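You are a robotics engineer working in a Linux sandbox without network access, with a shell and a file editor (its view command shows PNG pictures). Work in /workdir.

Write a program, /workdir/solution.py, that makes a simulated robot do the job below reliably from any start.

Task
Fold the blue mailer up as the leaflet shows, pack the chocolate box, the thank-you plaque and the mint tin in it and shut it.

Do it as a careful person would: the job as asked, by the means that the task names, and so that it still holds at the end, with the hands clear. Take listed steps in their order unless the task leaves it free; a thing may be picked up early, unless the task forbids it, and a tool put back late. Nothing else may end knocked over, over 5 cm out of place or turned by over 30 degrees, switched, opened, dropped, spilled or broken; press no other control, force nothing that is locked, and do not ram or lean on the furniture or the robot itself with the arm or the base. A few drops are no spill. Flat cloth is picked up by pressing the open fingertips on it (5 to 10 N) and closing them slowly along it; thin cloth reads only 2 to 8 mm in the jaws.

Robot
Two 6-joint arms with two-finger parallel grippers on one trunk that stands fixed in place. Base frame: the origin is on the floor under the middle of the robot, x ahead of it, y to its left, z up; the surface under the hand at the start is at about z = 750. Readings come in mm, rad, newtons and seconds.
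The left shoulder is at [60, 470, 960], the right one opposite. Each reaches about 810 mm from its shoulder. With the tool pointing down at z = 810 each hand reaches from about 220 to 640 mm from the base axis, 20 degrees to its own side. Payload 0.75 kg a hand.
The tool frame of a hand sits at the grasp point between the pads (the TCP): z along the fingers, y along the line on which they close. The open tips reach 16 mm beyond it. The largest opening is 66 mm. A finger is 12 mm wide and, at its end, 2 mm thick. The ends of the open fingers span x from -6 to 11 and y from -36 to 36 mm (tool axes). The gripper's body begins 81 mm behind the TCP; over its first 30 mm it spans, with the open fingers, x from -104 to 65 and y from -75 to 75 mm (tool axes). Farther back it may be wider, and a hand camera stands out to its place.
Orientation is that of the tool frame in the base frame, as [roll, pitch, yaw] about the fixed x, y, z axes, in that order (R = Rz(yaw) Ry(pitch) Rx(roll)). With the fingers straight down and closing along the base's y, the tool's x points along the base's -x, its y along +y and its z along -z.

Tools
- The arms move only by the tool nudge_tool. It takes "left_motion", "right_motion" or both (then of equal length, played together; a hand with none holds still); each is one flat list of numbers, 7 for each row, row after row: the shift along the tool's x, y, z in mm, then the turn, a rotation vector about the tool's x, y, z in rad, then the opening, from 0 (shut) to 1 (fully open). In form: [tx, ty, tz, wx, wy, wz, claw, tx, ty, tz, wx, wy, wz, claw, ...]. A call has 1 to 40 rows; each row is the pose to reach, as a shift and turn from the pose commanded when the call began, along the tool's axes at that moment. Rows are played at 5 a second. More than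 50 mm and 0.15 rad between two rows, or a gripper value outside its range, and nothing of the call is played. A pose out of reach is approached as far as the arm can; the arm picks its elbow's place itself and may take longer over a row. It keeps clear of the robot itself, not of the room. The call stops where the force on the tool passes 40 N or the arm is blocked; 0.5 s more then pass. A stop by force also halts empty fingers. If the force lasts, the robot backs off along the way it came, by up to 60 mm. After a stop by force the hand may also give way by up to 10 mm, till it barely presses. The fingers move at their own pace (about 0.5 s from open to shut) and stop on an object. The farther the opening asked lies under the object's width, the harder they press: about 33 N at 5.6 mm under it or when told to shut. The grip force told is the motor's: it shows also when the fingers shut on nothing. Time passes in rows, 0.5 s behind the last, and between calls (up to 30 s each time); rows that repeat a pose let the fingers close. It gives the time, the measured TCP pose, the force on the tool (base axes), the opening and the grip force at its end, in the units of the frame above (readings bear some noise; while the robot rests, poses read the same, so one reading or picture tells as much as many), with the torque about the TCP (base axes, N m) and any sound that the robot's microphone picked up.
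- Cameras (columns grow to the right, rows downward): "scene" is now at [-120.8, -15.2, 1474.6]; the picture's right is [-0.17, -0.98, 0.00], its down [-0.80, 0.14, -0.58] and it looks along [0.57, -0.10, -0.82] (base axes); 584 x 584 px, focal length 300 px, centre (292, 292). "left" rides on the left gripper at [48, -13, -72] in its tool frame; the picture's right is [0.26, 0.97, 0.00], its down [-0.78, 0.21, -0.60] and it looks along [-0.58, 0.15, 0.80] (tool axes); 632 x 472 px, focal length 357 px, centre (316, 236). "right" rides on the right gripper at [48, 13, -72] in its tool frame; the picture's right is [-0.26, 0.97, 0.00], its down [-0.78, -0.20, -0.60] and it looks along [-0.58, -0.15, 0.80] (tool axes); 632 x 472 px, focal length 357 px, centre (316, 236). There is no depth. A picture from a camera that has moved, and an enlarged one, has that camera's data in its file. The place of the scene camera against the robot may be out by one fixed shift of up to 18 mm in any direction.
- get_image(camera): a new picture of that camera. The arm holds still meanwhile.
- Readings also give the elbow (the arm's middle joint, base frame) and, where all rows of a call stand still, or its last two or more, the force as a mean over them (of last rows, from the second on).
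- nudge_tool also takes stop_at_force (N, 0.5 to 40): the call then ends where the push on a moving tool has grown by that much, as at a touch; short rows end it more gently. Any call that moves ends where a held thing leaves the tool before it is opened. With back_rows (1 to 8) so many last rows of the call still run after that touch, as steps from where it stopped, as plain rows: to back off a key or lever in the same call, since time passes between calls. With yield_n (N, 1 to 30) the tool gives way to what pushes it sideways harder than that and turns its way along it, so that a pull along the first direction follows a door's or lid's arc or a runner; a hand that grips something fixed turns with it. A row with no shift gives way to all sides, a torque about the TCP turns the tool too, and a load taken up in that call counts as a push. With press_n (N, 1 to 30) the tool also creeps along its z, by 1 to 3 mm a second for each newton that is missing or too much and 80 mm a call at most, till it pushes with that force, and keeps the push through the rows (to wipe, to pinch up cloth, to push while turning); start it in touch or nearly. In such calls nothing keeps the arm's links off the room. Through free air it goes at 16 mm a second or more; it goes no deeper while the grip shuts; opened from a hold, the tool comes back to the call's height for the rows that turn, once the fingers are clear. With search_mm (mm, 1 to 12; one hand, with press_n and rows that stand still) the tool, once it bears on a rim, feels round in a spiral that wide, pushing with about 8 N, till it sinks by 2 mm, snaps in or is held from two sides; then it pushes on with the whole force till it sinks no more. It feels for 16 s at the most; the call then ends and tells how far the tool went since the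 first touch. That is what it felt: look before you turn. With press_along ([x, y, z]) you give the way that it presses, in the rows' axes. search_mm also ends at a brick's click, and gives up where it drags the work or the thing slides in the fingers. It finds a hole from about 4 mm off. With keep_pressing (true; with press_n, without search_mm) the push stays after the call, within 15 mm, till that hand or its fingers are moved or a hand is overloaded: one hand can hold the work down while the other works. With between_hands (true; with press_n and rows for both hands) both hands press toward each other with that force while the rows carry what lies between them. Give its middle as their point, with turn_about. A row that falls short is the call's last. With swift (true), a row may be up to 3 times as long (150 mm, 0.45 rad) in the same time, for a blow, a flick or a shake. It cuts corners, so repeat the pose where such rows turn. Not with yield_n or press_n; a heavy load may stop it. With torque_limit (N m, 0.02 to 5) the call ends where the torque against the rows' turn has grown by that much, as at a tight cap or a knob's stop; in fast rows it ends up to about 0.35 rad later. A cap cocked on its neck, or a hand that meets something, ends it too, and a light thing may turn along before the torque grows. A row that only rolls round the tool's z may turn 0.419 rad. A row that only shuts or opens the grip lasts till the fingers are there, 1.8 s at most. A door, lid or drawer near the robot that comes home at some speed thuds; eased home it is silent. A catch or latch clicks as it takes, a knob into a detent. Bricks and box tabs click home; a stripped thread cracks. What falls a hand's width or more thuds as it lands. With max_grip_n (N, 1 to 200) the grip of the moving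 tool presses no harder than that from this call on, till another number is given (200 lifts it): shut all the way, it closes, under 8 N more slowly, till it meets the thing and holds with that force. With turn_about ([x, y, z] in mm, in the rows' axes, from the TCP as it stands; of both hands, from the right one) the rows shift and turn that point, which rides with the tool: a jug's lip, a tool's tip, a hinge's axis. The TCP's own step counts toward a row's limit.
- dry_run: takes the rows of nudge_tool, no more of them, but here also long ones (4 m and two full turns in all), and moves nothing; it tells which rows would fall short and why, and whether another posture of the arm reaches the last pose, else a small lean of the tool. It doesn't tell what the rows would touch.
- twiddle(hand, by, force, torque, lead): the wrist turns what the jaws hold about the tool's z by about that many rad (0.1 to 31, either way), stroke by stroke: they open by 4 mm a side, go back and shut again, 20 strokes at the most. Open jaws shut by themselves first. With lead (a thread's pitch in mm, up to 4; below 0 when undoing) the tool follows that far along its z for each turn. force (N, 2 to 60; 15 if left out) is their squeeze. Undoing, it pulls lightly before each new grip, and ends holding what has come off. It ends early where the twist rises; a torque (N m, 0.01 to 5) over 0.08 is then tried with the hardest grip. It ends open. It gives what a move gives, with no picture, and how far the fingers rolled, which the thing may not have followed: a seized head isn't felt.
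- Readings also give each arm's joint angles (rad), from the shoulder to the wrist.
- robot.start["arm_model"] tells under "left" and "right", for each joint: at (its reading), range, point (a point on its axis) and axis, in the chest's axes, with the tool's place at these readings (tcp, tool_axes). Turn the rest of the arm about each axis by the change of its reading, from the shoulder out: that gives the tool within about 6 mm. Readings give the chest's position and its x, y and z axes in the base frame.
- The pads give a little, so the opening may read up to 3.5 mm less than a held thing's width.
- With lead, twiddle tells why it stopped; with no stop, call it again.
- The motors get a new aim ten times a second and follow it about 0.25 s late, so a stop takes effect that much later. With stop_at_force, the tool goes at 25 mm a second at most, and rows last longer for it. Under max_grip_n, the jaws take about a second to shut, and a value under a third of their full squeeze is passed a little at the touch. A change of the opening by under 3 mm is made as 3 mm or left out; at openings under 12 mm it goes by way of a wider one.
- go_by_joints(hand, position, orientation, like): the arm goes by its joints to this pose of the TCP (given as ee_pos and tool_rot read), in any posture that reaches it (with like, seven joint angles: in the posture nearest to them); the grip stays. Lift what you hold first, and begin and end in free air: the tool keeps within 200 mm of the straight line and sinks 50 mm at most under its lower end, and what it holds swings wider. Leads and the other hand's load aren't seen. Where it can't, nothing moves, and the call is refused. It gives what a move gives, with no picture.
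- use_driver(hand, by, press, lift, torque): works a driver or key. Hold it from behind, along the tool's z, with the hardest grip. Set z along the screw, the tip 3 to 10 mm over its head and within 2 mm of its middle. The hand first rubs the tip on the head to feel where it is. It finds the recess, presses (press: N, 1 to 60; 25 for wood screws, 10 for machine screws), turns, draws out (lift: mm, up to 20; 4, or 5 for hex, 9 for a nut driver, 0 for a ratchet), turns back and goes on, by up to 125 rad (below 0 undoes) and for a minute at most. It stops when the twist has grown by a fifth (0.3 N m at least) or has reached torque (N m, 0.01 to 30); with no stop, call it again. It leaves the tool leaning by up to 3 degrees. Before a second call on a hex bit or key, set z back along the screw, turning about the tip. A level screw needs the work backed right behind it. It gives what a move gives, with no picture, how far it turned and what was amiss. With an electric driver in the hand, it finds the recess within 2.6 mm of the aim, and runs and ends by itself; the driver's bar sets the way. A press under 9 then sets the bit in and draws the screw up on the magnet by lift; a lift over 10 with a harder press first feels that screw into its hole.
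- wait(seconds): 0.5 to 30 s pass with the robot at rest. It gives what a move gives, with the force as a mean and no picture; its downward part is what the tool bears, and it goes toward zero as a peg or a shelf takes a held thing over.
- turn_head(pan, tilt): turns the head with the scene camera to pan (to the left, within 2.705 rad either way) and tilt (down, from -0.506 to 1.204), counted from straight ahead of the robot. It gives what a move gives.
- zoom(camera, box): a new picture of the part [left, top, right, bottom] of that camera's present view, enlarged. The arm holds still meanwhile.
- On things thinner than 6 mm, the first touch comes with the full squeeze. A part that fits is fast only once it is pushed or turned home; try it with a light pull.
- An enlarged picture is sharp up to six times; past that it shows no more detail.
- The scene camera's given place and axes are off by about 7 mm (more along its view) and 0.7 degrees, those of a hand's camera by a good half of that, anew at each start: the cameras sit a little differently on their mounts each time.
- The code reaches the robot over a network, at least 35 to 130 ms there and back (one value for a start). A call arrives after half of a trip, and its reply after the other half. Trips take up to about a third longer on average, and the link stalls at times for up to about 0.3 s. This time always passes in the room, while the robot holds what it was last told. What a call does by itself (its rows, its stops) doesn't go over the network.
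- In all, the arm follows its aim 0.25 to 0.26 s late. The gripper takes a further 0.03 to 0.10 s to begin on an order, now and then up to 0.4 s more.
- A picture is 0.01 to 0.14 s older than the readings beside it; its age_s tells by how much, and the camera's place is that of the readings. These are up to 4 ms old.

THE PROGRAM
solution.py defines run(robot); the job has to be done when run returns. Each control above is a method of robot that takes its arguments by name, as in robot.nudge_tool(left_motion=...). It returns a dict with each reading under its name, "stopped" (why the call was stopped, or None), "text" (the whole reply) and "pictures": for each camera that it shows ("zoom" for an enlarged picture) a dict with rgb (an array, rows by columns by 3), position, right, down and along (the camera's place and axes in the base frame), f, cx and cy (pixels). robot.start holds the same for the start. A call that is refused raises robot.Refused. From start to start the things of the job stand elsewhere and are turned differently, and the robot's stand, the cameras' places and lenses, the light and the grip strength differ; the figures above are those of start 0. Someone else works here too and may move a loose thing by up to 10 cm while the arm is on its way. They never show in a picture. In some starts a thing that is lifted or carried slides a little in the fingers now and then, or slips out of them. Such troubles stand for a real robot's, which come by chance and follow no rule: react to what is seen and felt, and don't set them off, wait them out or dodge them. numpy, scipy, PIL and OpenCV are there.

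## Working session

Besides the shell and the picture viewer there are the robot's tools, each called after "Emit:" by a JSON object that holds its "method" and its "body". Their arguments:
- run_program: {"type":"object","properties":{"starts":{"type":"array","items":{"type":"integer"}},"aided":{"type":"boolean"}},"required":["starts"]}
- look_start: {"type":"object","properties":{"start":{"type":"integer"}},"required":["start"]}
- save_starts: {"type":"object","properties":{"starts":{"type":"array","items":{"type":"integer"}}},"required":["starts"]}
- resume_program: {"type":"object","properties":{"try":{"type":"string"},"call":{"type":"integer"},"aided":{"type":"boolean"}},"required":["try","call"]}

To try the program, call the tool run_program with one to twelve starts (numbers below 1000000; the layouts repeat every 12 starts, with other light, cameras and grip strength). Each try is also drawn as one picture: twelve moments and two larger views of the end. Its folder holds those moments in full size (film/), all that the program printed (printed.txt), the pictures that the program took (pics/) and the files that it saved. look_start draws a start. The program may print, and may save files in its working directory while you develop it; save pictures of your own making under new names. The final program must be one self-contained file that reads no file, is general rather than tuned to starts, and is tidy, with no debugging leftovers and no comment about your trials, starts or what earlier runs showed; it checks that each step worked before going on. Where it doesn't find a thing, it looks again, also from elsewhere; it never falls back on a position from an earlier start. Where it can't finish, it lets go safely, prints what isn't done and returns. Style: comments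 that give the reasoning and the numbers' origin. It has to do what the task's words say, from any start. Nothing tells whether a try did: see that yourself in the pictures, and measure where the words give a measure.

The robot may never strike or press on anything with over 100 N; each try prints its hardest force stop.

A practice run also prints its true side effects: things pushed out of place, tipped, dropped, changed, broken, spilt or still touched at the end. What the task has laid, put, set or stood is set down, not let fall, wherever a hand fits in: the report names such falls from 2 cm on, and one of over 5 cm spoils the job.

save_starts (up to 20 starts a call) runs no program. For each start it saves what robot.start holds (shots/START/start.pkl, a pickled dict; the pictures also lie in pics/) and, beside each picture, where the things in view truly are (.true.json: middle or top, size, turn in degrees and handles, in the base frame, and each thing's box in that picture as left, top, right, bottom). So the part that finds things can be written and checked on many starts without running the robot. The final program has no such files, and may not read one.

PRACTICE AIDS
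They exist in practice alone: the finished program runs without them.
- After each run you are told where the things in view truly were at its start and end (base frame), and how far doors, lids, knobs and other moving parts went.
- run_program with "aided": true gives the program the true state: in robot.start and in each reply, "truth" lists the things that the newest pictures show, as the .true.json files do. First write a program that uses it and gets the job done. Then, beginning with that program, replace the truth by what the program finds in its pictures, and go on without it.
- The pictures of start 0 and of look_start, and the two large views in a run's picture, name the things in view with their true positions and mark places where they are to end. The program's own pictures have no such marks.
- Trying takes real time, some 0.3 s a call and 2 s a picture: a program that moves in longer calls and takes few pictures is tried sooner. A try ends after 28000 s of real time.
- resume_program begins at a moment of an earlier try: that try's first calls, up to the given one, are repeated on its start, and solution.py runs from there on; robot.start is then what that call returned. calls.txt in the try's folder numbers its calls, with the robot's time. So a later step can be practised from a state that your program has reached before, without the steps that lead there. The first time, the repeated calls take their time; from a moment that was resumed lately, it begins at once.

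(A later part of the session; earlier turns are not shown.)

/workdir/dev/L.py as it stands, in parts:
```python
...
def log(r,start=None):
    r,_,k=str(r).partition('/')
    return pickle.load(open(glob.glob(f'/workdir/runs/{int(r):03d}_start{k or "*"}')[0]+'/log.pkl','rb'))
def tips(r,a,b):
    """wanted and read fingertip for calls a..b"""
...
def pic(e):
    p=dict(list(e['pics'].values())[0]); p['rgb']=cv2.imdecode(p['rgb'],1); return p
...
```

Emit:
{"method": "run_program", "body": {"starts": [1,4,6,7], "aided": true}}

```text
start 1: the program ran to its end; ended at 1540 s after 719 calls; force stops 5, the hardest at 46 N; side effects: none; picture: runs/073_start1/film.png
truly, at the start (base frame, mm): blue mailer middle [282.0, 7.0, 751.0], turned -85.0 degrees; chocolate box middle [434.0, 357.0, 758.0], turned -63.0 degrees; blue mailer inside top [286.0, 7.0, 753.0], turned -85.0 degrees; thank-you plaque middle [306.0, -408.0, 758.0], turned -112.0 degrees; mint tin middle [441.0, -239.0, 758.0], turned -85.0 degrees; blue mailer left back ear middle [364.0, 135.0, 751.0], turned to 0.0 degrees (shut 90.0, open 0.0); blue mailer back wall middle [376.0, 15.0, 751.0], turned to -0.0 degrees (shut 90.0, open 0.0); blue mailer left outer wall middle [270.0, 143.0, 751.0], turned to -0.0 degrees (shut 90.0, open 0.0); blue mailer left lid wing middle [457.0, 138.0, 751.0], turned to 0.0 degrees (shut 90.0, open 0.0); blue mailer left wall top middle [267.0, 183.0, 751.0], turned to 0.0 degrees (shut 90.0, open 0.0); blue mailer lid middle [468.0, 23.0, 751.0], turned to -0.0 degrees (shut 90.0, open 0.0); blue mailer left inner wall middle [263.0, 223.0, 751.0], turned to 0.0 degrees (shut 90.0, open 0.0); blue mailer front wall middle [189.0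, -1.0, 751.0], turned to -0.0 degrees (shut 90.0, open 0.0); blue mailer right back ear middle [385.0, -105.0, 751.0], turned to 0.0 degrees (shut 90.0, open 0.0); blue mailer right outer wall middle [294.0, -128.0, 751.0], turned to -0.0 degrees (shut 90.0, open 0.0); blue mailer right wall top middle [297.0, -169.0, 751.0], turned to 0.0 degrees (shut 90.0, open 0.0)
truly, at the end (base frame, mm): blue mailer middle [475.0, 69.0, 751.0], turned -39.0 degrees; chocolate box middle [322.0, 276.0, 758.0], turned -76.0 degrees; blue mailer inside top [478.0, 73.0, 753.0], turned -39.0 degrees; thank-you plaque middle [380.0, -184.0, 758.0], turned -90.0 degrees; mint tin middle [439.0, -91.0, 758.0], turned -78.0 degrees; blue mailer left lid wing middle [419.0, 131.0, 869.0], turned to 99.0 degrees (shut 90.0, open 0.0); blue mailer left wall top middle [402.0, 130.0, 827.0], turned to 82.6 degrees (shut 90.0, open 0.0); blue mailer left back ear middle [421.0, 154.0, 787.0], turned to 89.5 degrees (shut 90.0, open 0.0); blue mailer left outer wall middle [399.0, 132.0, 789.0], turned to 89.7 degrees (shut 90.0, open 0.0); blue mailer left inner wall middle [405.0, 127.0, 790.0], turned to 96.8 degrees (shut 90.0, open 0.0); blue mailer lid middle [500.0, 99.0, 878.0], turned to 18.6 degrees (shut 90.0, open 0.0); blue mailer tuck flap middle [467.0, 59.0, 935.0], turned to 62.3 degrees (shut 90.0, open 0.0); blue mailer back wall middle [511.0, 113.0, 789.0], turned to 90.4 degrees (shut 90.0, open 0.0)
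truly, parts that move: blue mailer left back ear turns from 90 (shut) to 0 (open) degrees: 0 at the start, -78.2 to 172 on the way, 89.5 at the end; blue mailer back wall turns from 90 (shut) to 0 (open) degrees: -0 at the start, -0.1 to 161.3 on the way, 90.4 at the end; blue mailer left outer wall turns from 90 (shut) to 0 (open) degrees: -0 at the start, -0 to 90.4 on the way, 89.7 at the end; blue mailer left lid wing turns from 90 (shut) to 0 (open) degrees: 0 at the start, -0.2 to 172 on the way, 99 at the end; blue mailer left wall top turns from 90 (shut) to 0 (open) degrees: 0 at the start, -1.7 to 99 on the way, 82.6 at the end; blue mailer lid turns from 90 (shut) to 0 (open) degrees: -0 at the start, -59.3 to 42.2 on the way, 18.6 at the end; blue mailer left inner wall turns from 90 (shut) to 0 (open) degrees: 0 at the start, -0.1 to 109.9 on the way, 96.8 at the end; blue mailer front wall turns from 90 (shut) to 0 (open) degrees: -0 at the start, -0 to 149 on the way, 89.7 at the end
fold in the left wing: the mailer cannot be made out
fold in the left wing: the mailer cannot be made out
pack the chocolate box: stopped in row 3 (left hand): the force on the tool passed its limit at 46 N (the readings are from after the stop); the commanded pose is now the measured one
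pack the chocolate box: stopped in row 2 (left hand): the force on the tool passed its limit at 43 N (the readings are from after the stop); the commanded pose is now the measured one
pack the chocolate box: stopped in row 1 (left hand): the force on the tool passed its limit at 45 N (the readings are from after the stop); the commanded pose is now the measured one
pack the mint tin: the mailer does not follow the fingers
pack the mint tin: stopped in row 3 (right hand): the force on the tool passed its limit at 45 N (the readings are from after the stop); the commanded pose is now the measured one
pack the mint tin: stopped in row 3 (right hand): the force on the tool passed its limit at 40 N (the readings are from after the stop); the commanded pose is now the measured one
pack the mint tin: the left arm would pass a joint limit
719 NOT DONE: pack the mint tin

start 4: the program ran to its end; ended at 930 s after 493 calls; force stops 0; side effects: none; picture: runs/073_start4/film.png
truly, at the start (base frame, mm): blue mailer middle [285.0, -3.0, 751.0], turned -96.0 degrees; chocolate box middle [355.0, 380.0, 758.0], turned -74.0 degrees; blue mailer inside top [289.0, -4.0, 753.0], turned -96.0 degrees; thank-you plaque middle [409.0, -255.0, 758.0], turned -53.0 degrees; mint tin middle [530.0, -236.0, 758.0], turned -52.0 degrees; blue mailer left outer wall middle [299.0, 132.0, 751.0], turned to -0.0 degrees (shut 90.0, open 0.0); blue mailer left wall top middle [303.0, 173.0, 751.0], turned to 0.0 degrees (shut 90.0, open 0.0); blue mailer left back ear middle [389.0, 107.0, 751.0], turned to 0.0 degrees (shut 90.0, open 0.0); blue mailer right back ear middle [364.0, -133.0, 751.0], turned to 0.0 degrees (shut 90.0, open 0.0); blue mailer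 left inner wall middle [307.0, 213.0, 751.0], turned to 0.0 degrees (shut 90.0, open 0.0); blue mailer right lid wing middle [458.0, -137.0, 751.0], turned to 0.0 degrees (shut 90.0, open 0.0); blue mailer left front ear middle [205.0, 126.0, 751.0], turned to -0.0 degrees (shut 90.0, open 0.0); blue mailer right wall top middle [266.0, -179.0, 751.0], turned to 0.0 degrees (shut 90.0, open 0.0); blue mailer right outer wall middle [271.0, -139.0, 751.0], turned to -0.0 degrees (shut 90.0, open 0.0); blue mailer right inner wall middle [262.0, -219.0, 751.0], turned to 0.0 degrees (shut 90.0, open 0.0); blue mailer back wall middle [378.0, -13.0, 751.0], turned to -0.0 degrees (shut 90.0, open 0.0)
truly, at the end (base frame, mm): blue mailer middle [407.0, 428.0, 751.0], turned -89.0 degrees; blue mailer inside top [411.0, 428.0, 753.0], turned -89.0 degrees; thank-you plaque middle [410.0, -474.0, 758.0], turned -90.0 degrees; mint tin middle [519.0, -475.0, 758.0], turned -90.0 degrees; blue mailer tuck flap middle [467.0, 429.0, 961.0], turned to 48.8 degrees (shut 90.0, open 0.0); blue mailer left lid wing middle [447.0, 517.0, 885.0], turned to 86.3 degrees (shut 90.0, open 0.0); blue mailer right lid wing middle [450.0, 346.0, 885.0], turned to 98.3 degrees (shut 90.0, open 0.0); blue mailer lid middle [476.0, 429.0, 880.0], turned to -11.9 degrees (shut 90.0, open 0.0); blue mailer front wall middle [351.0, 427.0, 789.0], turned to 90.4 degrees (shut 90.0, open 0.0); blue mailer left wall top middle [406.0, 523.0, 827.0], turned to 89.6 degrees (shut 90.0, open 0.0); blue mailer right wall top middle [408.0, 333.0, 827.0], turned to 87.7 degrees (shut 90.0, open 0.0); blue mailer left inner wall middle [406.0, 519.0, 790.0], turned to 89.9 degrees (shut 90.0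, open 0.0); blue mailer right inner wall middle [408.0, 337.0, 790.0], turned to 91.7 degrees (shut 90.0, open 0.0); blue mailer right outer wall middle [408.0, 329.0, 789.0], turned to 89.6 degrees (shut 90.0, open 0.0); blue mailer back wall middle [464.0, 429.0, 789.0], turned to 89.6 degrees (shut 90.0, open 0.0); blue mailer left back ear middle [437.0, 523.0, 788.0], turned to 89.5 degrees (shut 90.0, open 0.0)
truly, parts that move: blue mailer left outer wall turns from 90 (shut) to 0 (open) degrees: -0 at the start, -0 to 90.4 on the way, 89.6 at the end; blue mailer left wall top turns from 90 (shut) to 0 (open) degrees: 0 at the start, -1.6 to 98.8 on the way, 89.6 at the end; blue mailer left back ear turns from 90 (shut) to 0 (open) degrees: 0 at the start, -70.9 to 172 on the way, 89.5 at the end; blue mailer right back ear turns from 90 (shut) to 0 (open) degrees: 0 at the start, -70.9 to 172 on the way, 89.5 at the end; blue mailer left inner wall turns from 90 (shut) to 0 (open) degrees: 0 at the start, 0 to 109.5 on the way, 89.9 at the end; blue mailer right lid wing turns from 90 (shut) to 0 (open) degrees: 0 at the start, -2.9 to 172 on the way, 98.3 at the end; blue mailer left front ear turns from 90 (shut) to 0 (open) degrees: -0 at the start, -33.2 to 172 on the way, 89.5 at the end; blue mailer right wall top turns from 90 (shut) to 0 (open) degrees: 0 at the start, -0.7 to 91.5 on the way, 87.7 at the end
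fold in the left wing: the mailer cannot be made out
fold in the left wing: the mailer cannot be made out
pack the chocolate box: the chocolate box is not in the fingers
pack the chocolate box: the mailer cannot be made out
pack the chocolate box: the mailer cannot be made out
pack the chocolate box: the mailer cannot be made out
493 NOT DONE: pack the chocolate box

start 6: the program ran to its end; ended at 751 s after 373 calls; force stops 4, the hardest at 40 N; side effects: none; picture: runs/073_start6/film.png
truly, at the start (base frame, mm): blue mailer middle [312.0, -76.0, 751.0], turned -124.0 degrees; chocolate box middle [328.0, 365.0, 758.0], turned -64.0 degrees; blue mailer inside top [315.0, -78.0, 753.0], turned -124.0 degrees; thank-you plaque middle [291.0, -387.0, 758.0], turned -89.0 degrees; mint tin middle [378.0, -366.0, 758.0], turned -100.0 degrees; blue mailer left outer wall middle [389.0, 36.0, 751.0], turned to -0.0 degrees (shut 90.0, open 0.0); blue mailer right lid wing middle [401.0, -276.0, 751.0], turned to 0.0 degrees (shut 90.0, open 0.0); blue mailer left front ear middle [303.0, 75.0, 751.0], turned to -0.0 degrees (shut 90.0, open 0.0); blue mailer left wall top middle [412.0, 70.0, 751.0], turned to 0.0 degrees (shut 90.0, open 0.0); blue mailer right back ear middle [321.0, -228.0, 751.0], turned to 0.0 degrees (shut 90.0, open 0.0); blue mailer left inner wall middle [434.0, 103.0, 751.0], turned to 0.0 degrees (shut 90.0, open 0.0); blue mailer left back ear middle [456.0, -29.0, 751.0], turned to 0.0 degrees (shut 90.0, open 0.0); blue mailer front wall middle [234.0, -23.0, 751.0], turned to -0.0 degrees (shut 90.0, open 0.0); blue mailer right inner wall middle [190.0, -255.0, 751.0], turned to 0.0 degrees (shut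 90.0, open 0.0); blue mailer right outer wall middle [235.0, -188.0, 751.0], turned to -0.0 degrees (shut 90.0, open 0.0); blue mailer back wall middle [390.0, -129.0, 751.0], turned to -0.0 degrees (shut 90.0, open 0.0)
truly, at the end (base frame, mm): blue mailer middle [393.0, -31.0, 751.0], turned -85.0 degrees; chocolate box middle [324.0, 477.0, 758.0], turned -90.0 degrees; blue mailer inside top [397.0, -30.0, 753.0], turned -85.0 degrees; thank-you plaque middle [300.0, -478.0, 758.0], turned -89.0 degrees; mint tin middle [420.0, -477.0, 758.0], turned -89.0 degrees; blue mailer right wall top middle [400.0, -126.0, 827.0], turned to 87.9 degrees (shut 90.0, open 0.0); blue mailer right lid wing middle [488.0, -138.0, 874.0], turned to 6.3 degrees (shut 90.0, open 0.0); blue mailer right front ear middle [368.0, -128.0, 788.0], turned to 89.5 degrees (shut 90.0, open 0.0); blue mailer left wall top middle [381.0, 114.0, 813.0], turned to 48.3 degrees (shut 90.0, open 0.0); blue mailer right outer wall middle [401.0, -129.0, 789.0], turned to 89.6 degrees (shut 90.0, open 0.0); blue mailer left inner wall middle [383.0, 91.0, 846.0], turned to 28.8 degrees (shut 90.0, open 0.0); blue mailer right inner wall middle [400.0, -122.0, 790.0], turned to 91.5 degrees (shut 90.0, open 0.0); blue mailer right back ear middle [433.0, -123.0, 789.0], turned to 89.5 degrees (shut 90.0, open 0.0); blue mailer left lid wing middle [472.0, 91.0, 872.0], turned to 0.1 degrees (shut 90.0, open 0.0); blue mailer left outer wall middle [383.0, 91.0, 781.0], turned to 50.9 degrees (shut 90.0, open 0.0); blue mailer left front ear middle [353.0, 59.0, 788.0], turned to 95.5 degrees (shut 90.0, open 0.0)
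truly, parts that move: blue mailer left outer wall turns from 90 (shut) to 0 (open) degrees: -0 at the start, -0 to 90.7 on the way, 50.9 at the end; blue mailer right lid wing turns from 90 (shut) to 0 (open) degrees: 0 at the start, -6 to 41.4 on the way, 6.3 at the end; blue mailer left front ear turns from 90 (shut) to 0 (open) degrees: -0 at the start, -33.6 to 172 on the way, 95.5 at the end; blue mailer left wall top turns from 90 (shut) to 0 (open) degrees: 0 at the start, -1.7 to 84.9 on the way, 48.3 at the end; blue mailer right back ear turns from 90 (shut) to 0 (open) degrees: 0 at the start, -71.6 to 172 on the way, 89.5 at the end; blue mailer left inner wall turns from 90 (shut) to 0 (open) degrees: 0 at the start, -0.1 to 42.8 on the way, 28.8 at the end; blue mailer left back ear turns from 90 (shut) to 0 (open) degrees: 0 at the start, -71.6 to 172 on the way, 92.9 at the end; blue mailer front wall turns from 90 (shut) to 0 (open) degrees: -0 at the start, -0 to 148.6 on the way, 88.4 at the end
roll in the left side: stopped in row 18 (left hand): the force on the tool passed its limit at 40 N (the readings are from after the stop); the commanded pose is now the measured one
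roll in the left side: stopped in row 21 (left hand): the force on the tool passed its limit at 40 N (the readings are from after the stop); the commanded pose is now the measured one
roll in the left side: stopped in row 20 (left hand): the force on the tool passed its limit at 40 N (the readings are from after the stop); the commanded pose is now the measured one
roll in the left side: stopped in row 20 (left hand): the force on the tool passed its limit at 40 N (the readings are from after the stop); the commanded pose is now the measured one
373 NOT DONE: roll in the left side

start 7: the program ran to its end; ended at 685 s after 321 calls; force stops 3, the hardest at 60 N; side effects: none; picture: runs/073_start7/film.png
truly, at the start (base frame, mm): blue mailer middle [290.0, -39.0, 751.0], turned -77.0 degrees; chocolate box middle [355.0, 376.0, 758.0], turned -55.0 degrees; blue mailer inside top [294.0, -38.0, 753.0], turned -77.0 degrees; thank-you plaque middle [313.0, -401.0, 758.0], turned -117.0 degrees; mint tin middle [492.0, -272.0, 758.0], turned -61.0 degrees; blue mailer left back ear middle [353.0, 100.0, 751.0], turned to 0.0 degrees (shut 90.0, open 0.0); blue mailer back wall middle [382.0, -17.0, 751.0], turned to -0.0 degrees (shut 90.0, open 0.0); blue mailer left outer wall middle [259.0, 94.0, 751.0], turned to -0.0 degrees (shut 90.0, open 0.0); blue mailer left lid wing middle [444.0, 116.0, 751.0], turned to 0.0 degrees (shut 90.0, open 0.0); blue mailer left wall top middle [249.0, 133.0, 751.0], turned to 0.0 degrees (shut 90.0, open 0.0); blue mailer lid middle [472.0, 4.0, 751.0], turned to -0.0 degrees (shut 90.0, open 0.0); blue mailer right wall top middle [331.0, -211.0, 751.0], turned to 0.0 degrees (shut 90.0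, open 0.0); blue mailer right inner wall middle [340.0, -250.0, 751.0], turned to 0.0 degrees (shut 90.0, open 0.0); blue mailer left inner wall middle [240.0, 173.0, 751.0], turned to 0.0 degrees (shut 90.0, open 0.0); blue mailer right outer wall middle [322.0, -171.0, 751.0], turned to -0.0 degrees (shut 90.0, open 0.0); blue mailer right back ear middle [408.0, -134.0, 751.0], turned to 0.0 degrees (shut 90.0, open 0.0)
truly, at the end (base frame, mm): blue mailer middle [391.0, -26.0, 751.0], turned -91.0 degrees; chocolate box middle [360.0, 479.0, 758.0], turned -90.0 degrees; blue mailer inside top [395.0, -26.0, 753.0], turned -91.0 degrees; thank-you plaque middle [314.0, -478.0, 758.0], turned -90.0 degrees; mint tin middle [494.0, -478.0, 758.0], turned -89.0 degrees; blue mailer right wall top middle [387.0, -171.0, 813.0], turned to 45.6 degrees (shut 90.0, open 0.0); blue mailer right inner wall middle [388.0, -135.0, 827.0], turned to 66.7 degrees (shut 90.0, open 0.0); blue mailer left inner wall middle [396.0, 191.0, 752.0], turned to -0.1 degrees (shut 90.0, open 0.0); blue mailer right lid wing middle [482.0, -143.0, 872.0], turned to 8.2 degrees (shut 90.0, open 0.0); blue mailer right outer wall middle [388.0, -148.0, 781.0], turned to 51.0 degrees (shut 90.0, open 0.0); blue mailer right front ear middle [355.0, -118.0, 789.0], turned to 93.8 degrees (shut 90.0, open 0.0); blue mailer left wall top middle [395.0, 151.0, 752.0], turned to 0.2 degrees (shut 90.0, open 0.0); mailer leaflet middle [661.0, 367.0, 883.0], turned -72.0 degrees; blue mailer right back ear middle [424.0, -120.0, 790.0], turned to 93.6 degrees (shut 90.0, open 0.0); blue mailer left lid wing middle [490.0, 87.0, 870.0], turned to 0.2 degrees (shut 90.0, open 0.0); blue mailer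 left outer wall middle [394.0, 110.0, 752.0], turned to 0.3 degrees (shut 90.0, open 0.0)
truly, parts that move: blue mailer left back ear turns from 90 (shut) to 0 (open) degrees: 0 at the start, -32 to 172 on the way, 94.3 at the end; blue mailer back wall turns from 90 (shut) to 0 (open) degrees: -0 at the start, -0 to 155.9 on the way, 83.8 at the end; blue mailer left outer wall turns from 90 (shut) to 0 (open) degrees: -0 at the start, -0 to 1.2 on the way, 0.3 at the end; blue mailer left lid wing turns from 90 (shut) to 0 (open) degrees: 0 at the start, 0 to 0.2 on the way, 0.2 at the end; blue mailer left wall top turns from 90 (shut) to 0 (open) degrees: 0 at the start, 0 to 0.4 on the way, 0.2 at the end; blue mailer lid turns from 90 (shut) to 0 (open) degrees: -0 at the start, -53.6 to 0.4 on the way, -30.4 at the end; blue mailer right wall top turns from 90 (shut) to 0 (open) degrees: 0 at the start, -1 to 81.3 on the way, 45.6 at the end; blue mailer right inner wall turns from 90 (shut) to 0 (open) degrees: 0 at the start, -0.1 to 111.3 on the way, 66.7 at the end
click the right side home: stopped in row 14 (right hand): the force on the tool passed its limit at 40 N (the readings are from after the stop); the commanded pose is now the measured one
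click the right side home: stopped in row 14 (right hand): the force on the tool passed its limit at 60 N (the readings are from after the stop); the commanded pose is now the measured one
click the right side home: stopped in row 14 (right hand): the force on the tool passed its limit at 44 N (the readings are from after the stop); the commanded pose is now the measured one
321 NOT DONE: click the right side home
```

```bash
cd /workdir && for s in 1 4; do echo == $s; cut -c1-170 runs/073_start$s/dev.txt | grep -v "err \[[^]]*\] $" | sed -n '/LIFT THE RIGHT/,$p' | head -90; done
```

```text
== 1
110 LIFT THE RIGHT WING t=217
120   at [390.7 -14.8   1.1] err [-1.3  0.1 -0. ] 2 looks
134   at [388.7 -13.7   2.4] err [-1.2  0.2  0.1] rw=5/5 
134 LIFT THE RIGHT WING t=266
157   at [394.1 -20.4   2.1] err [-1.5  0.2  0. ] rw=36/35 
157 STAND UP THE BACK WALL t=310
173   at [398.5 -14.6   5.8] err [-0.7 -0.1 -0.3] bw=89/91 lid=-33 lbe=-58/-44 rbe=-45/-44 
173 STAND UP THE FRONT WALL t=349
186   at [412.8 -15.5   8.6] err [-1.1  0.1  0.2] fw=88 lid=-31 lfe=-16/-16 rfe=-15/-16 
186 FOLD IN THE LEFT FRONT EAR t=394
213   at [392.4 -20.6  -0.2] err [-1.3  0.1 -0.1] lid=-30/-32 lfe=100/97 
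213 FOLD IN THE LEFT BACK EAR t=447
219   at [391.1 -19.4   0.8] err [-1.3 -0.2 -0.1] lid=-32 lbe=96/95 
219 FOLD IN THE RIGHT FRONT EAR t=462
242   at [391.  -19.1   0.7] err [-1.4  0.1 -0.2] lid=-32/-35 rfe=98/96 
242 FOLD IN THE RIGHT BACK EAR t=507
248   at [390.2 -19.6   0.2] err [-1.5  0.2 -0. ] lid=-32 rbe=99/93 
248 RAISE THE RIGHT SIDE t=521
272   at [391.  -19.    0.7] err [-1.4  0.2 -0.2] lid=-31 row=49/47 rwt=51/53 riw=22/21 
272 ROLL IN THE RIGHT SIDE t=568
274     stopped in row 4 (right hand): the held thing left the tool; the comma
284   at [390.8 -21.6  -0.2] err [-1.   0.1 -0.2] lid=-32/-34 row=90/90 rwt=90/78 riw=90 
284 CLICK THE RIGHT SIDE HOME t=599
286     heard: click, click 
290 RAISE THE LEFT SIDE t=610
319   at [392.9 -22.5  -1.5] err [-1.1 -0.1  0.3] lid=-38/-40 low=47/46 lwt=51/54 liw=22/20 
319 ROLL IN THE LEFT SIDE t=666
321     stopped in row 4 (left hand): the held thing left the tool; the comman
326     heard: click, click 
329   at [391.6 -20.9  -0.6] err [-0.4  0.5  0. ] lid=-39/-38 low=90 lwt=90/81 liw=90/99 
329 CLICK THE LEFT SIDE HOME t=691
335 FOLD IN THE TUCK FLAP t=702
346   at [391.1 -20.8  -0.3] err [-0.4  0.8 -0.4] lid=-41/-36 tf=61 
346 FOLD IN THE LEFT WING t=733
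352   at [390.3 -21.9   0.6] err [-0.3  0.9 -0.4] lid=-41/-34 
381 SURVEY FAILED
381   TROUBLE the mailer cannot be made out [('survey', 1727), ('survey', 966)]
382 FOLD IN THE LEFT WING t=798
398 SURVEY FAILED
398   TROUBLE the mailer cannot be made out [('fold_wing', 1486), ('hold_down', 1141)]
399   at [390.1 -20.1   2. ] err [-0.5  0.2 -0.1] lid=-12 lw=11/10 
399 FOLD IN THE LEFT WING t=810
404   at [390.  -20.1   2. ] err [-0.6  0.5 -0.2] tf=64/50 
418   at [390.4 -18.9   1.9] err [-0.4  0.7 -0.2] lid=-20 lw=95 
418 FOLD IN THE RIGHT WING t=839
442   at [391.1 -20.1   2.2] err [-0.6 -0.2  0.1] lid=-18 rw=102 
442 PACK THE CHOCOLATE BOX t=889
457   find chocolate box [431. 473.  91.] err [-1.5 -3.1  0.5]
466     stopped in row 3 (left hand): the force on the tool passed its limit a
466   TROUBLE stopped in row 3 (left hand): the force on the tool passed its limit at 46 N (the readings [('pack', 1584), ('set_down', 1545)]
468 PACK THE CHOCOLATE BOX t=949
482   find chocolate box [430. 474.  91.] err [-1.  -3.4  0. ]
485   find chocolate box [430. 474.  92.] err [-1.6 -3.7  0.5]
494     stopped in row 2 (left hand): the force on the tool passed its limit a
494   TROUBLE stopped in row 2 (left hand): the force on the tool passed its limit at 43 N (the readings [('pack', 1584), ('set_down', 1545)]
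498 PACK THE CHOCOLATE BOX t=1026
506   at [446.6 -79.6 -13.3] err [-1.5  0.  -0.2] 2 looks
513   at [395.7 -18.7   0.1] err [-0.2  0.1 -0.1] 2 looks
515   find chocolate box [433. 472.  92.] err [-1.6 -3.1 -0.3]
518   find chocolate box [433. 472.  92.] err [-1.6 -3.1 -0.3]
527     stopped in row 1 (left hand): the force on the tool passed its limit a
527   TROUBLE stopped in row 1 (left hand): the force on the tool passed its limit at 45 N (the readings [('pack', 1584), ('set_down', 1545)]
531 PACK THE CHOCOLATE BOX t=1109
539   at [ 465.5 -124.9   -7.7] err [-0.8  1.   0.2] lid=10/1 2 looks
546   at [407.9 -25.6   8.6] err [-1.3  0.8  0.3] fw=90/82 bw=90/82 lid=5/17 2 looks
555   find chocolate box [435. 471.  92.] err [-1.7 -3.5 -0.5]
558   find chocolate box [435. 471.  92.] err [-1.7 -3.5 -0.4]
570 PACK THE THANK-YOU PLAQUE t=1196
572   at [ 501.1 -152.7   16.1] err [-1.5  0.5  0. ] 2 looks
580   at [404.7 -11.9   6.3] err [-0.6  0.3 -0. ] 2 looks
604 PACK THE MINT TIN t=1265
606   at [411.1 135.8  13.2] err [-0.9 -0.7  0.1] 2 looks
615   at [407.4 -26.7  -6.4] err [-0.7  0.2  0.3] 4 looks
634   TROUBLE the mailer does not follow the fingers [('pack', 1572), ('bring_home', 1226)]
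637 PACK THE MINT TIN t=1357
666     stopped in row 3 (right hand): the force on the tool passed its limit 
666   TROUBLE stopped in row 3 (right hand): the force on the tool passed its limit at 45 N (the reading [('pack', 1584), ('set_down', 1545)]
668 PACK THE MINT TIN t=1419
670   at [436.7 103.2  15.3] err [-1.  -0.3  0.1] 2 looks
678   at [404.7 -38.1  -3.4] err [-0.7  0.  -0.2] 2 looks
706     stopped in row 3 (right hand): the force on the tool passed its limit 
706   TROUBLE stopped in row 3 (right hand): the force on the tool passed its limit at 40 N (the reading [('pack', 1584), ('set_down', 1545)]
707     stopped in row 10 (right hand): the arm was blocked (hand on something
708     stopped in row 6 (right hand): the arm was blocked (hand on something 
708 PACK THE MINT TIN t=1502
710   at [462.9  47.8  56.6] err [-0.6 -0.8 -0.6] 2 looks
715   TROUBLE the left arm would pass a joint limit [('pack', 1572), ('bring_home', 1223)]
719 NOT DONE: pack the mint tin
== 4
111 LIFT THE RIGHT WING t=208
121   at [387.  -17.2  -1.3] err [-1.3  0.2 -0.3] 2 looks
135   at [385.9 -17.   -0.2] err [-0.7 -0.1 -0.1] rw=18/18 
135 STAND UP THE BACK WALL t=255
149   at [388.5 -14.9   1.4] err [ 0.  0. -0.] bw=87/88 lid=-30 lbe=-36/-39 rbe=-40/-39 
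149 STAND UP THE FRONT WALL t=292
162   at [401.8 -17.7   3.1] err [-0.8 -0.1 -0.1] fw=88 lid=-29 lfe=-15/-15 rfe=-14/-15 
162 FOLD IN THE LEFT FRONT EAR t=338
182   at [401.9 -17.3   3.1] err [-1.  -0.1 -0.1] lid=-28/-30 lfe=101/95 
182 FOLD IN THE LEFT BACK EAR t=375
188   at [400.7 -16.2   3.9] err [-1.2 -0.6 -0.3] lid=-29 lbe=95/93 
188 FOLD IN THE RIGHT FRONT EAR t=389
210   at [400.9 -16.1   3.8] err [-1.4  0.3 -0.2] lid=-29/-32 rfe=97/95 
210 FOLD IN THE RIGHT BACK EAR t=432
216   at [400.  -17.2   2.9] err [-1.2  0.2 -0.2] lid=-28 rbe=100/95 
216 RAISE THE RIGHT SIDE t=446
240   at [400.4 -16.5   3.1] err [-1.2  0.1 -0.2] lid=-28 row=47/46 rwt=51/51 riw=22/23 
240 ROLL IN THE RIGHT SIDE t=492
242     stopped in row 4 (right hand): the held thing left the tool; the comma
245     heard: click, click 
248   at [402.8 -18.9   3.6] err [-1.  -0.5 -0.3] lid=-28 row=90/90 rwt=90/80 riw=90/99 
248 CLICK THE RIGHT SIDE HOME t=514
254 RAISE THE LEFT SIDE t=525
284   at [403.4 -18.3   2.6] err [-1.2 -0.5 -0.3] lid=-35/-37 low=48/47 lwt=50/54 liw=22/20 
284 ROLL IN THE LEFT SIDE t=579
286     stopped in row 4 (left hand): the held thing left the tool; the comman
289     heard: click, click 
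292   at [403.1 -16.7   3. ] err [-0.8 -0.1 -0.1] lid=-41/-36 low=90 lwt=90/81 liw=90/98 
292 CLICK THE LEFT SIDE HOME t=600
298 FOLD IN THE TUCK FLAP t=610
309   at [402.9 -16.7   3. ] err [-0.9  0.1 -0.5] lid=-41/-34 tf=60 
309 FOLD IN THE LEFT WING t=641
315   at [401.1 -19.3   4.1] err [-1.   0.3 -0.2] lid=-40/-32 
344 SURVEY FAILED
344   TROUBLE the mailer cannot be made out [('survey', 1727), ('survey', 966)]
345 FOLD IN THE LEFT WING t=701
361 SURVEY FAILED
361   TROUBLE the mailer cannot be made out [('fold_wing', 1486), ('hold_down', 1141)]
362   at [401.2 -18.6   4.8] err [-0.4  0.  -0.3] lid=-15 lw=23/10 
362 FOLD IN THE LEFT WING t=712
367   at [401.2 -18.4   4.8] err [-0.4  0.3 -0.4] tf=63/48 
381   at [401.3 -17.8   4.8] err [-0.5  0.8 -0.3] lid=-20 lw=99 
381 FOLD IN THE RIGHT WING t=739
404   at [401.4 -19.5   4.9] err [-0.6 -0.9 -0.2] lid=-21 rw=101 
404 PACK THE CHOCOLATE BOX t=787
425   at [401.5 -18.3   4.8] err [-0.6  0.2 -0.3] tf=63/49 
427     stopped in row 3 (left hand): the held thing left the tool; the comman
428   TROUBLE the chocolate box is not in the fingers [('pack', 1584), ('set_down', 1543)]
430 PACK THE CHOCOLATE BOX t=849
451 SURVEY FAILED
451   TROUBLE the mailer cannot be made out [('pack', 1572), ('bring_home', 1208)]
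451 PACK THE CHOCOLATE BOX t=876
471 SURVEY FAILED
471   TROUBLE the mailer cannot be made out [('pack', 1572), ('bring_home', 1208)]
471 PACK THE CHOCOLATE BOX t=902
491 SURVEY FAILED
491   TROUBLE the mailer cannot be made out [('pack', 1572), ('bring_home', 1208)]
493 NOT DONE: pack the chocolate box
```

```bash
cd /workdir && for s in 6 7; do echo == $s; cut -c1-170 runs/073_start$s/dev.txt | sed -n '/RAISE THE RIGHT/,$p' | head -70; done; cat dev/L.py
```

```text
== 6
234 RAISE THE RIGHT SIDE t=476
239   at [389.9 -21.6  -0.1] err [-0.3 -0.2  0.1] 
258   at [391.2 -21.4   0.1] err [-0.8 -0.2 -0.3] lid=-23/-29 row=48/47 rwt=49 riw=19/19 
258 ROLL IN THE RIGHT SIDE t=522
260     stopped in row 4 (right hand): the held thing left the tool; the comma
270   at [390.1 -23.4  -1. ] err [-0.1 -0.7 -0.2] lid=-24 row=90/90 rwt=90/79 riw=90/100 
270 CLICK THE RIGHT SIDE HOME t=553
272     heard: click, click 
276   at [390.  -23.5  -1. ] err [-0.2 -0.8 -0.1] 
276 RAISE THE LEFT SIDE t=564
278   at [388.5 -21.9  -1.1] err [ 0.  -0.7  0.2] 
282   at [388.4 -21.6  -1.1] err [-0.4 -0.5  0.4] 
289   at [388.1 -21.8  -1.1] err [-0.7 -0.7  0.3] 
306   at [390.6 -25.8  -2.2] err [-0.8 -0.6  0.2] lid=-31/-35 low=1/0 lwt=0/-1 liw=20/22 
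306 RAISE THE LEFT SIDE t=618
319   at [391.1 -25.9  -2.1] err [-0.5 -0.7  0.3] lid=-31/-35 low=46/45 lwt=50/49 liw=28/29 
319 ROLL IN THE LEFT SIDE t=648
320     stopped in row 18 (left hand): the force on the tool passed its limit 
320   TROUBLE stopped in row 18 (left hand): the force on the tool passed its limit at 40 N (the reading [('roll_side', 1414), ('go', 767)]
323   at [390.1 -23.9  -1.1] err [-0.2 -0.7  0.2] lid=-24 low=49/48 lwt=49/48 liw=27/29 
323 ROLL IN THE LEFT SIDE t=662
324   at [390.1 -24.   -1.1] err [-0.3 -0.8  0.2] 
328   at [390.1 -23.8  -1.1] err [-0.7 -0.6  0.4] 
335   at [390.  -23.9  -1.1] err [-0.2 -0.8  0.3] 
336     stopped in row 21 (left hand): the force on the tool passed its limit 
336   TROUBLE stopped in row 21 (left hand): the force on the tool passed its limit at 40 N (the reading [('roll_side', 1414), ('go', 767)]
339   at [391.8 -26.2   0.1] err [-0.3 -1.   0.5] lid=-24 low=51/50 lwt=49/48 liw=28/29 
339 ROLL IN THE LEFT SIDE t=688
340   at [391.7 -26.1   0.1] err [-0.3 -0.9  0.5] 
344   at [391.7 -26.    0.1] err [-0.4 -0.8  0.6] 
351   at [391.5 -26.1   0.1] err [-0.5 -0.7  0.4] 
352     stopped in row 20 (left hand): the force on the tool passed its limit 
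352   TROUBLE stopped in row 20 (left hand): the force on the tool passed its limit at 40 N (the reading [('roll_side', 1414), ('go', 767)]
355   at [392.4 -30.1   2.9] err [-0.3 -0.9  0.3] lid=-24 low=51/51 lwt=49/48 liw=29/29 
355 ROLL IN THE LEFT SIDE t=713
356   at [392.4 -30.1   2.9] err [-0.3 -0.9  0.3] 
360   at [392.4 -30.1   2.9] err [-0.4 -0.9  0.3] 
367   at [392.2 -30.1   2.9] err [-0.5 -0.9  0.3] 
368     stopped in row 20 (left hand): the force on the tool passed its limit 
368   TROUBLE stopped in row 20 (left hand): the force on the tool passed its limit at 40 N (the reading [('roll_side', 1414), ('go', 767)]
371   at [394.5 -32.7   4.4] err [-0.8 -0.5  0. ] lid=-24 low=51/51 lwt=46/48 liw=31/29 
373 NOT DONE: roll in the left side
== 7
234 RAISE THE RIGHT SIDE t=499
238   at [388.8 -19.7   0.4] err [-0.8 -0.  -0.3] 
257   at [391.6 -20.2   0.7] err [-0.5 -0.1 -0.3] lid=-26 row=48/47 rwt=49/47 riw=20/23 
257 ROLL IN THE RIGHT SIDE t=547
268   at [390.9 -22.4  -0.3] err [-0.2 -0.2 -0.2] lid=-26 row=50/50 rwt=58/46 riw=51/66 
268 ROLL IN THE RIGHT SIDE t=577
279   at [388.  -25.4  -2.1] err [-0.1 -0.1 -0.1] lid=-26 row=90/90 rwt=90/69 riw=90 
279 CLICK THE RIGHT SIDE HOME t=607
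285   at [387.7 -25.1  -2.2] err [-0.5  0.2 -0.2] 
285 CLICK THE RIGHT SIDE HOME t=618
286     stopped in row 14 (right hand): the force on the tool passed its limit
286   TROUBLE stopped in row 14 (right hand): the force on the tool passed its limit at 40 N (the readin [('press_side', 1441), ('go', 767)]
289   at [387.8 -25.3  -2.2] err [-0.6 -0.  -0.2] 
289 CLICK THE RIGHT SIDE HOME t=630
290   at [387.9 -25.5  -2.1] err [-0.5 -0.2 -0.2] 
294   at [387.8 -25.3  -2.2] err [-0.4 -0.1 -0.2] 
299   at [388.  -25.2  -2.2] err [-0.2  0.  -0.2] 
300     stopped in row 14 (right hand): the force on the tool passed its limit
300   TROUBLE stopped in row 14 (right hand): the force on the tool passed its limit at 60 N (the readin [('press_side', 1441), ('go', 767)]
303   at [388.9 -25.2  -1.7] err [-0.8  0.1 -0.4] 
303 CLICK THE RIGHT SIDE HOME t=651
304   at [388.9 -25.3  -1.7] err [-0.8 -0.  -0.4] 
308   at [388.8 -25.3  -1.8] err [-1.  -0.2 -0.5] 
315   at [389.1 -25.3  -1.8] err [-0.7 -0.2 -0.5] 
316     stopped in row 14 (right hand): the force on the tool passed its limit
316   TROUBLE stopped in row 14 (right hand): the force on the tool passed its limit at 44 N (the readin [('press_side', 1441), ('go', 767)]
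319   at [389.4 -25.3  -1.6] err [-0.6  0.  -0.3] 
321 NOT DONE: click the right side home
import pickle,json,time,glob,sys,os
for f in sorted(glob.glob('/workdir/dev/src/p*.py')): exec(compile(open(f).read(),f,'exec'))
np.set_printoptions(suppress=True,linewidth=200)
def qread(r,h):
    return inverse(h,np.array(r[h+'_ee_pos']),Rotation.from_euler('xyz',r[h+'_tool_rot']).as_matrix(),np.delete(r[h+'_joint angles'],2)*JOINT_SIGN[h])
def draw(view,pose,angles,out=None,reach=2,**k):
    im=np.clip(255*(view.rgb/255)**0.7,0,255).astype(np.uint8).copy(); F=panel_frames(pose,angles)
    for n,(R,t) in F.items():
        q=view.project(np.c_[PANELS[n].outline,np.zeros(len(PANELS[n].outline))]@R.T+t); cv2.polylines(im,[np.round(np.clip(q-0.5,-3000,3000)*8).astype(np.int32)],True,(255,255,255),1,cv2.LINE_AA,3) if k.get('wire') else None
    e=Edges(view,F,reach*view.pixels_per_mm(placed(pose)[1]))
    for p in e.seen: cv2.circle(im,tuple(np.round(p-0.5).astype(int)),1,(0,255,0),-1)
    if out: cv2.imwrite(out,im[...,::-1])
    return im
def log(r,start=None):
    r,_,k=str(r).partition('/')
    return pickle.load(open(glob.glob(f'/workdir/runs/{int(r):03d}_start{k or "*"}')[0]+'/log.pkl','rb'))
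def tips(r,a,b):
    """wanted and read fingertip for calls a..b"""
    L=log(r); C=Calibration(); C.values=[e for e in L if e['kind']=='survey'][-1]['values']; last={}
    for e in L:
        if 'arms' in e and a<=e['n']<=b and e['kind'] in('nudge_tool','wait'):
            for h,(q,w,fing,F) in e['arms'].items():
                if h in last and np.allclose(last[h],q) and e['kind']!='wait': continue
                last[h]=q; off,sh,_=C.arm(h); A,o=e['frame']
                def T(q): P,R=forward(h,q+off); return (P+sh+R@(FINGERTIP+[0,fing*w/2,0])-o)@A,A.T@R
                (p,R),(p2,R2)=T(q),T(qread(e['r'],h))
                if p[2]<200: print(e['n'],h[0],p.round(),'miss',(p2-p).round(1),np.degrees(rotvec(R2@R.T)).round(1),'F',F.round(),'w',round(w),e['r'][h+'_width'])
def pic(e):
    p=dict(list(e['pics'].values())[0]); p['rgb']=cv2.imdecode(p['rgb'],1); return p
def sview(L,s,n=None):
    C=Calibration(); C.values=s['values']
    e=[e for e in L if e.get('pics') and e['n']==(n or s['n']) and e['kind']=='zoom'][0]
    v=View(pic(e)); v.eye,v.axes=C.camera('scene',v); v.cover(s['balls']); return v
def show(r,*ns,wire=1):
    L=log(r); ims=[]
    for n in ns:
        s=[s for s in L if s['kind']=='survey' and s['n']>=n][0]; v=sview(L,s,n)
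        ims.append(draw(v,s['pose'],s['angles'],None,wire=wire)[...,::-1])
    cv2.imwrite('/tmp/m.png',np.hstack(ims))
```

```bash
cd /workdir && cat > /tmp/a.py <<'E'
exec(open('dev/L.py').read())
L=log('73/1')
def im(L,n): return pic([e for e in L if e.get('pics') and e['n']==n][0])['rgb'][...,::-1]
ns=[e['n'] for e in L if e.get('pics') and 340<e['n']<470]; print(ns)
cv2.imwrite('/tmp/m.png',np.hstack([im(L,352),im(L,366),im(L,464) if 464 in ns else im(L,463)]))
tips('73/1',352,366); tips('73/1',458,468)
E
python3 /tmp/a.py; ls runs/073_start1/film
```

```text
[346, 348, 352, 359, 366, 367, 368, 369, 371, 372, 374, 375, 377, 378, 380, 381, 383, 384, 385, 386, 388, 389, 391, 392, 394, 395, 397, 398, 399, 400, 404, 411, 418, 420, 426, 431, 442, 452, 453, 454, 457, 463]
353 l [115. 189. 198.] miss [-3.7  1.9  1.5] [ 0.3  0.1 -0.2] F [0. 0. 0.] w 33 33.0
353 r [-23. -10.  60.] miss [-0.2  1.7  4.9] [ 0.5 -0.6  0.2] F [0. 0. 0.] w 20 20.4
354 r [-15. -10.  19.] miss [0.9 1.6 4.7] [ 0.4 -0.6  0.2] F [0. 0. 0.] w 56 55.6
355 r [-15. -10.   3.] miss [-0.6 -0.4  1.3] [-0.1  0.1  0.2] F [  0.   0. -11.] w 56 54.8
360 l [117. 195. 105.] miss [-1.2  0.4 -2.9] [ 0.1  0.1 -0.2] F [0. 0. 0.] w 0 0.0
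361 l [117. 170. 105.] miss [-2.7 -0.6 -5.7] [ 0.1  0.5 -0.7] F [0. 0. 0.] w 0 0.0
362 l [ 82.  58. 132.] miss [ 3.3  4.  -2. ] [0.  0.1 0.7] F [ 0. -1.  0.] w 26 25.5
363 l [ 90.  58. 126.] miss [ 3.4  2.9 -3.6] [0.3 0.5 0.6] F [0. 0. 0.] w 5 4.0
364 l [ 90.  58. 126.] miss [ 3.1  3.  -3.8] [0.4 0.5 0.6] F [0. 0. 0.] w 5 4.0
364 r [-15. -10.   3.] miss [ 0.1 -0.4  1.5] [-0.1  0.1  0.1] F [  0.   0. -18.] w 56 55.0
365 l [ 49. 230. 158.] miss [-0.8  1.   0.2] [0.  0.4 0.4] F [0. 0. 0.] w 66 65.5
458 l [ 0.  0. 28.] miss [-1.1 -1.7 -1. ] [-0.3 -0.1  0.1] F [0. 0. 0.] w 66 65.8
459 l [0. 0. 8.] miss [-0.8 -0.5 -1.4] [-0.4 -0.1  0.3] F [0. 0. 0.] w 66 65.8
460 l [0. 0. 4.] miss [-0.2 -0.2 -2.2] [-0.  -0.2  0.2] F [0. 0. 0.] w 0 49.4
461 l [ 0. -0. 30.] miss [ 0.   0.6 -0. ] [ 0.4 -0.1  0.2] F [0. 0. 0.] w 0 49.4
462 l [-25. 200.  30.] miss [-1.5 -2.1 -2.8] [ 0.1 -0.   0. ] F [0. 0. 0.] w 0 49.4
464 l [ 2. 15. 96.] miss [-1.1  1.1 -5.6] [0.3 0.2 0.1] F [0. 0. 0.] w 0 49.2
465 l [ 2. 15. 19.] miss [  2.  -23.6  42.6] [-4.3 -3.9 -4.1] F [0. 0. 0.] w 0 49.5
466 l [ 2. 15.  5.] miss [  3.2 -24.7  57.7] [-4.4 -4.5 -4.2] F [ 0.  0. -2.] w 0 49.4
467 l [ 58. 491. 130.] miss [  -2.6   -4.2 -110. ] [-1.8  0.2  1.1] F [0. 0. 0.] w 66 66.0
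00_0s.png
01_61s.png
02_126s.png
03_205s.png
04_318s.png
05_503s.png
06_781s.png
07_803s.png
08_855s.png
09_1056s.png
10_1306s.png
11_1540s.png
```

View /tmp/m.png

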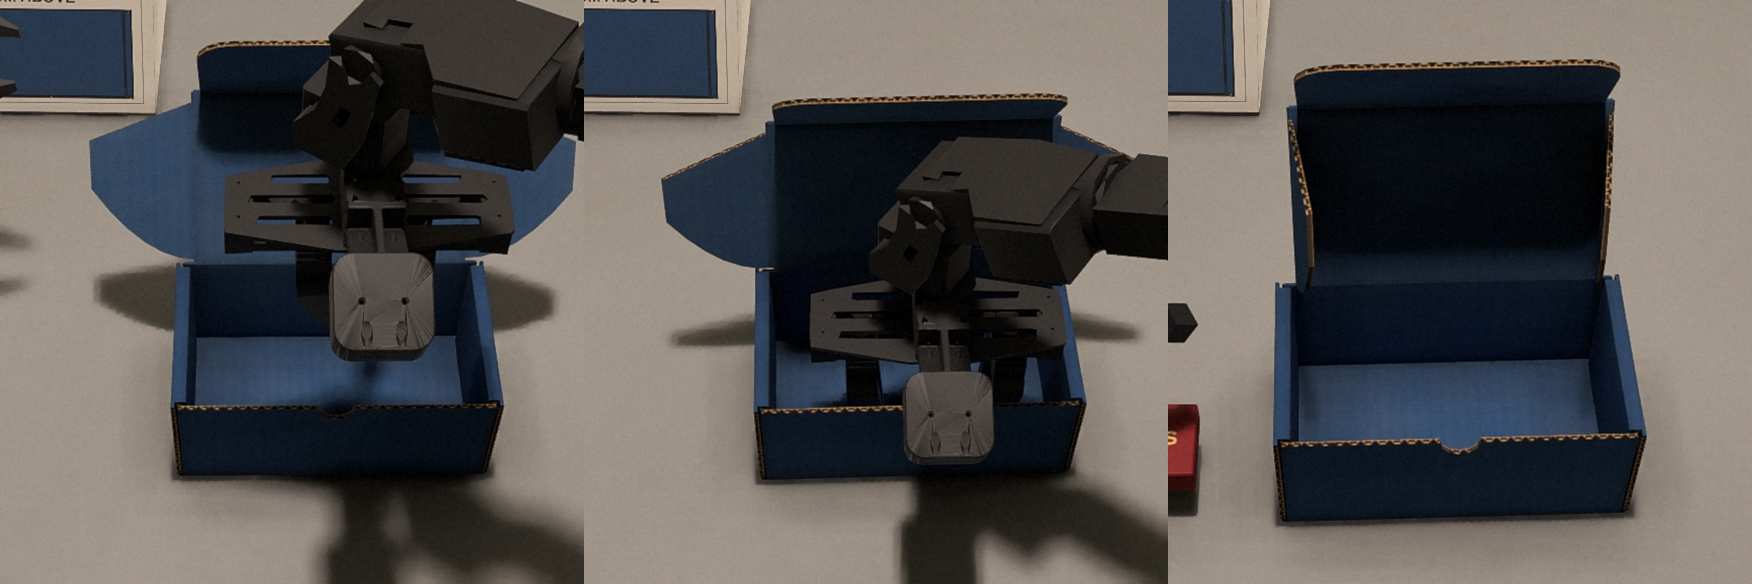

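```bash
cd /workdir && ls *.png dev/*.png 2>/dev/null | head -30; cat > /tmp/a.py <<'E'
exec(open('dev/L.py').read())
L=log('73/6'); M=log('73/7')
def im(L,n): return pic([e for e in L if e.get('pics') and e['n']==n][0])['rgb'][...,::-1]
print([e['n'] for e in L if e.get('pics') and 270<e['n']<340],[e['n'] for e in M if e.get('pics') and 250<e['n']<310])
cv2.imwrite('/tmp/m.png',np.vstack([np.hstack([im(L,306),im(L,319),im(L,323)]),np.hstack([im(M,268),im(M,279),im(M,289)])]))
tips('73/6',319,322); tips('73/6',336,336); print(); tips('73/7',258,287)
E
python3 /tmp/a.py
```

```text
[276, 278, 282, 289, 306, 319, 323, 324, 328, 335, 339] [257, 268, 279, 285, 289, 290, 294, 299, 303, 304, 308]
320 l [-0. 69. 16.] miss [ 14.5 -10.1  76.6] [-21.6   2.   -1.3] F [ 0.  0. -1.] w 32 49.4
320 r [ -2. -48.   3.] miss [ 2.2 -3.8  0.2] [-0.3 -0.2 -0.9] F [  0.   0. -18.] w 56 56.2
321 l [  0. 215. 102.] miss [-1.7 -0.9  6. ] [-0.8 -0.4  0.1] F [0. 0. 0.] w 0 0.0
321 r [  0. -52.   3.] miss [-0.   0.1  0.1] [0.1 0.  0.2] F [0. 0. 0.] w 56 56.2
322 r [ -19. -196.  130.] miss [-0.6 -0.1  6.6] [ 1.3 -0.6 -0.2] F [0. 0. 0.] w 20 20.0
336 l [ 0. 69. 16.] miss [18.4 -9.8 70.2] [-13.   -0.3  -0.7] F [ 0.  0. -1.] w 32 44.7
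336 r [  0. -52.   3.] miss [ 1.4 -2.8  0.3] [-0.3 -0.  -0.4] F [  0.   0. -18.] w 56 55.9

258 l [-2. 52.  3.] miss [ 1.1  5.1 -0.3] [0.7 0.1 0.5] F [  0.   0. -11.] w 56 55.4
258 r [ -0. -69.  16.] miss [-1.5  0.7 -1.3] [-0.1  0.3 -0. ] F [ 0.  0. -1.] w 32 31.9
259 r [  -0. -100.   22.] miss [-1.5 -0.2 -0.9] [-0.5  0.3  0.1] F [0. 0. 2.] w 18 18.5
260 r [   0. -100.   26.] miss [-3.9  5.4 -0.6] [ 0.4 -0.2  0.5] F [0. 0. 2.] w 0 12.5
261 r [   0. -100.   17.] miss [-3.6  4.6  0.6] [ 0.4 -0.1  0.2] F [ 0.  0. -3.] w 0 10.6
262 r [   0. -100.   26.] miss [-6.9  2.6 -6.6] [-0.2  0.5 -0.1] F [0. 0. 2.] w 0 8.8
263 r [   0. -100.   17.] miss [-6.1  2.6  0.8] [-0.1  0.2 -0. ] F [ 0.  0. -3.] w 0 8.6
264 r [   0. -100.   26.] miss [-6.8  2.2 -6.7] [-0.3  0.8 -0.1] F [0. 0. 2.] w 0 8.8
265 r [   0. -100.   17.] miss [-5.2  2.4  0.2] [0.  0.2 0. ] F [ 0.  0. -3.] w 0 8.6
266 r [   0. -100.  102.] miss [-1.   1.4 -1.8] [ 0.   0.1 -0.1] F [0. 0. 0.] w 33 32.6
267 r [   0. -215.  110.] miss [-0.9  0.2 -1.3] [-0.2  0.2  0.1] F [0. 0. 0.] w 0 0.0
269 r [  0. -69.  16.] miss [-1.5 -0.3 -2.4] [-0.3  0.1 -0.1] F [ 0.  0. -1.] w 32 30.8
270 r [   0. -100.   22.] miss [-0.8 -0.4  0.6] [-0.3  0.1  0.2] F [0. 0. 2.] w 18 17.6
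271 r [   0. -100.   26.] miss [-2.5  3.9 -2.7] [ 0.1 -0.2  0.3] F [0. 0. 2.] w 0 9.0
272 r [   0. -100.   17.] miss [-3.1  3.8  0.3] [ 0.4 -0.1  0. ] F [ 0.  0. -3.] w 0 9.0
273 r [   0. -100.   26.] miss [-7.3  2.6 -5.7] [-0.3  0.9  0.1] F [0. 0. 2.] w 0 9.0
274 r [   0. -100.   17.] miss [-5.6  2.8 -1.3] [ 0.1  0.1 -0. ] F [ 0.  0. -3.] w 0 9.0
275 r [   0. -100.   26.] miss [-8.3  1.8 -7.4] [-0.5  1.   0.2] F [0. 0. 2.] w 0 9.2
276 r [   0. -100.   17.] miss [-6.7  2.1 -2.1] [ 0.1  0.5 -0.2] F [ 0.  0. -3.] w 0 9.0
277 r [   0. -100.  102.] miss [0.7 0.5 1.1] [-0.2  0.1 -0.4] F [0. 0. 0.] w 33 33.0
278 r [   0. -215.  110.] miss [-0.3 -0.5  0.5] [-0.2  0.2 -0.1] F [0. 0. 0.] w 0 0.0
280 r [  0. -60.  92.] miss [-0.2  0.4  0.5] [0.  0.  0.1] F [0. 0. 0.] w 0 0.0
281 r [  0. -60.  81.] miss [-2.3  3.9  1.6] [-0.2  0.   0.6] F [ 0.  0. -8.] w 0 0.0
284 r [   0. -215.  110.] miss [0.6 1.6 3.1] [ 0.  -0.6 -0.2] F [0. 0. 0.] w 0 0.0
286 r [  0. -94.  25.] miss [-2.4  7.  52. ] [ 0.9 -0.9  0.8] F [0. 0. 0.] w 33 33.0
287 l [-1. 58.  3.] miss [-0.2 -0.2  0.1] [ 0.   0.  -0.1] F [0. 0. 0.] w 56 56.5
287 r [   1. -215.  110.] miss [0.6 1.7 2.1] [ 0.7 -0.5 -0.6] F [0. 0. 0.] w 0 0.0
```

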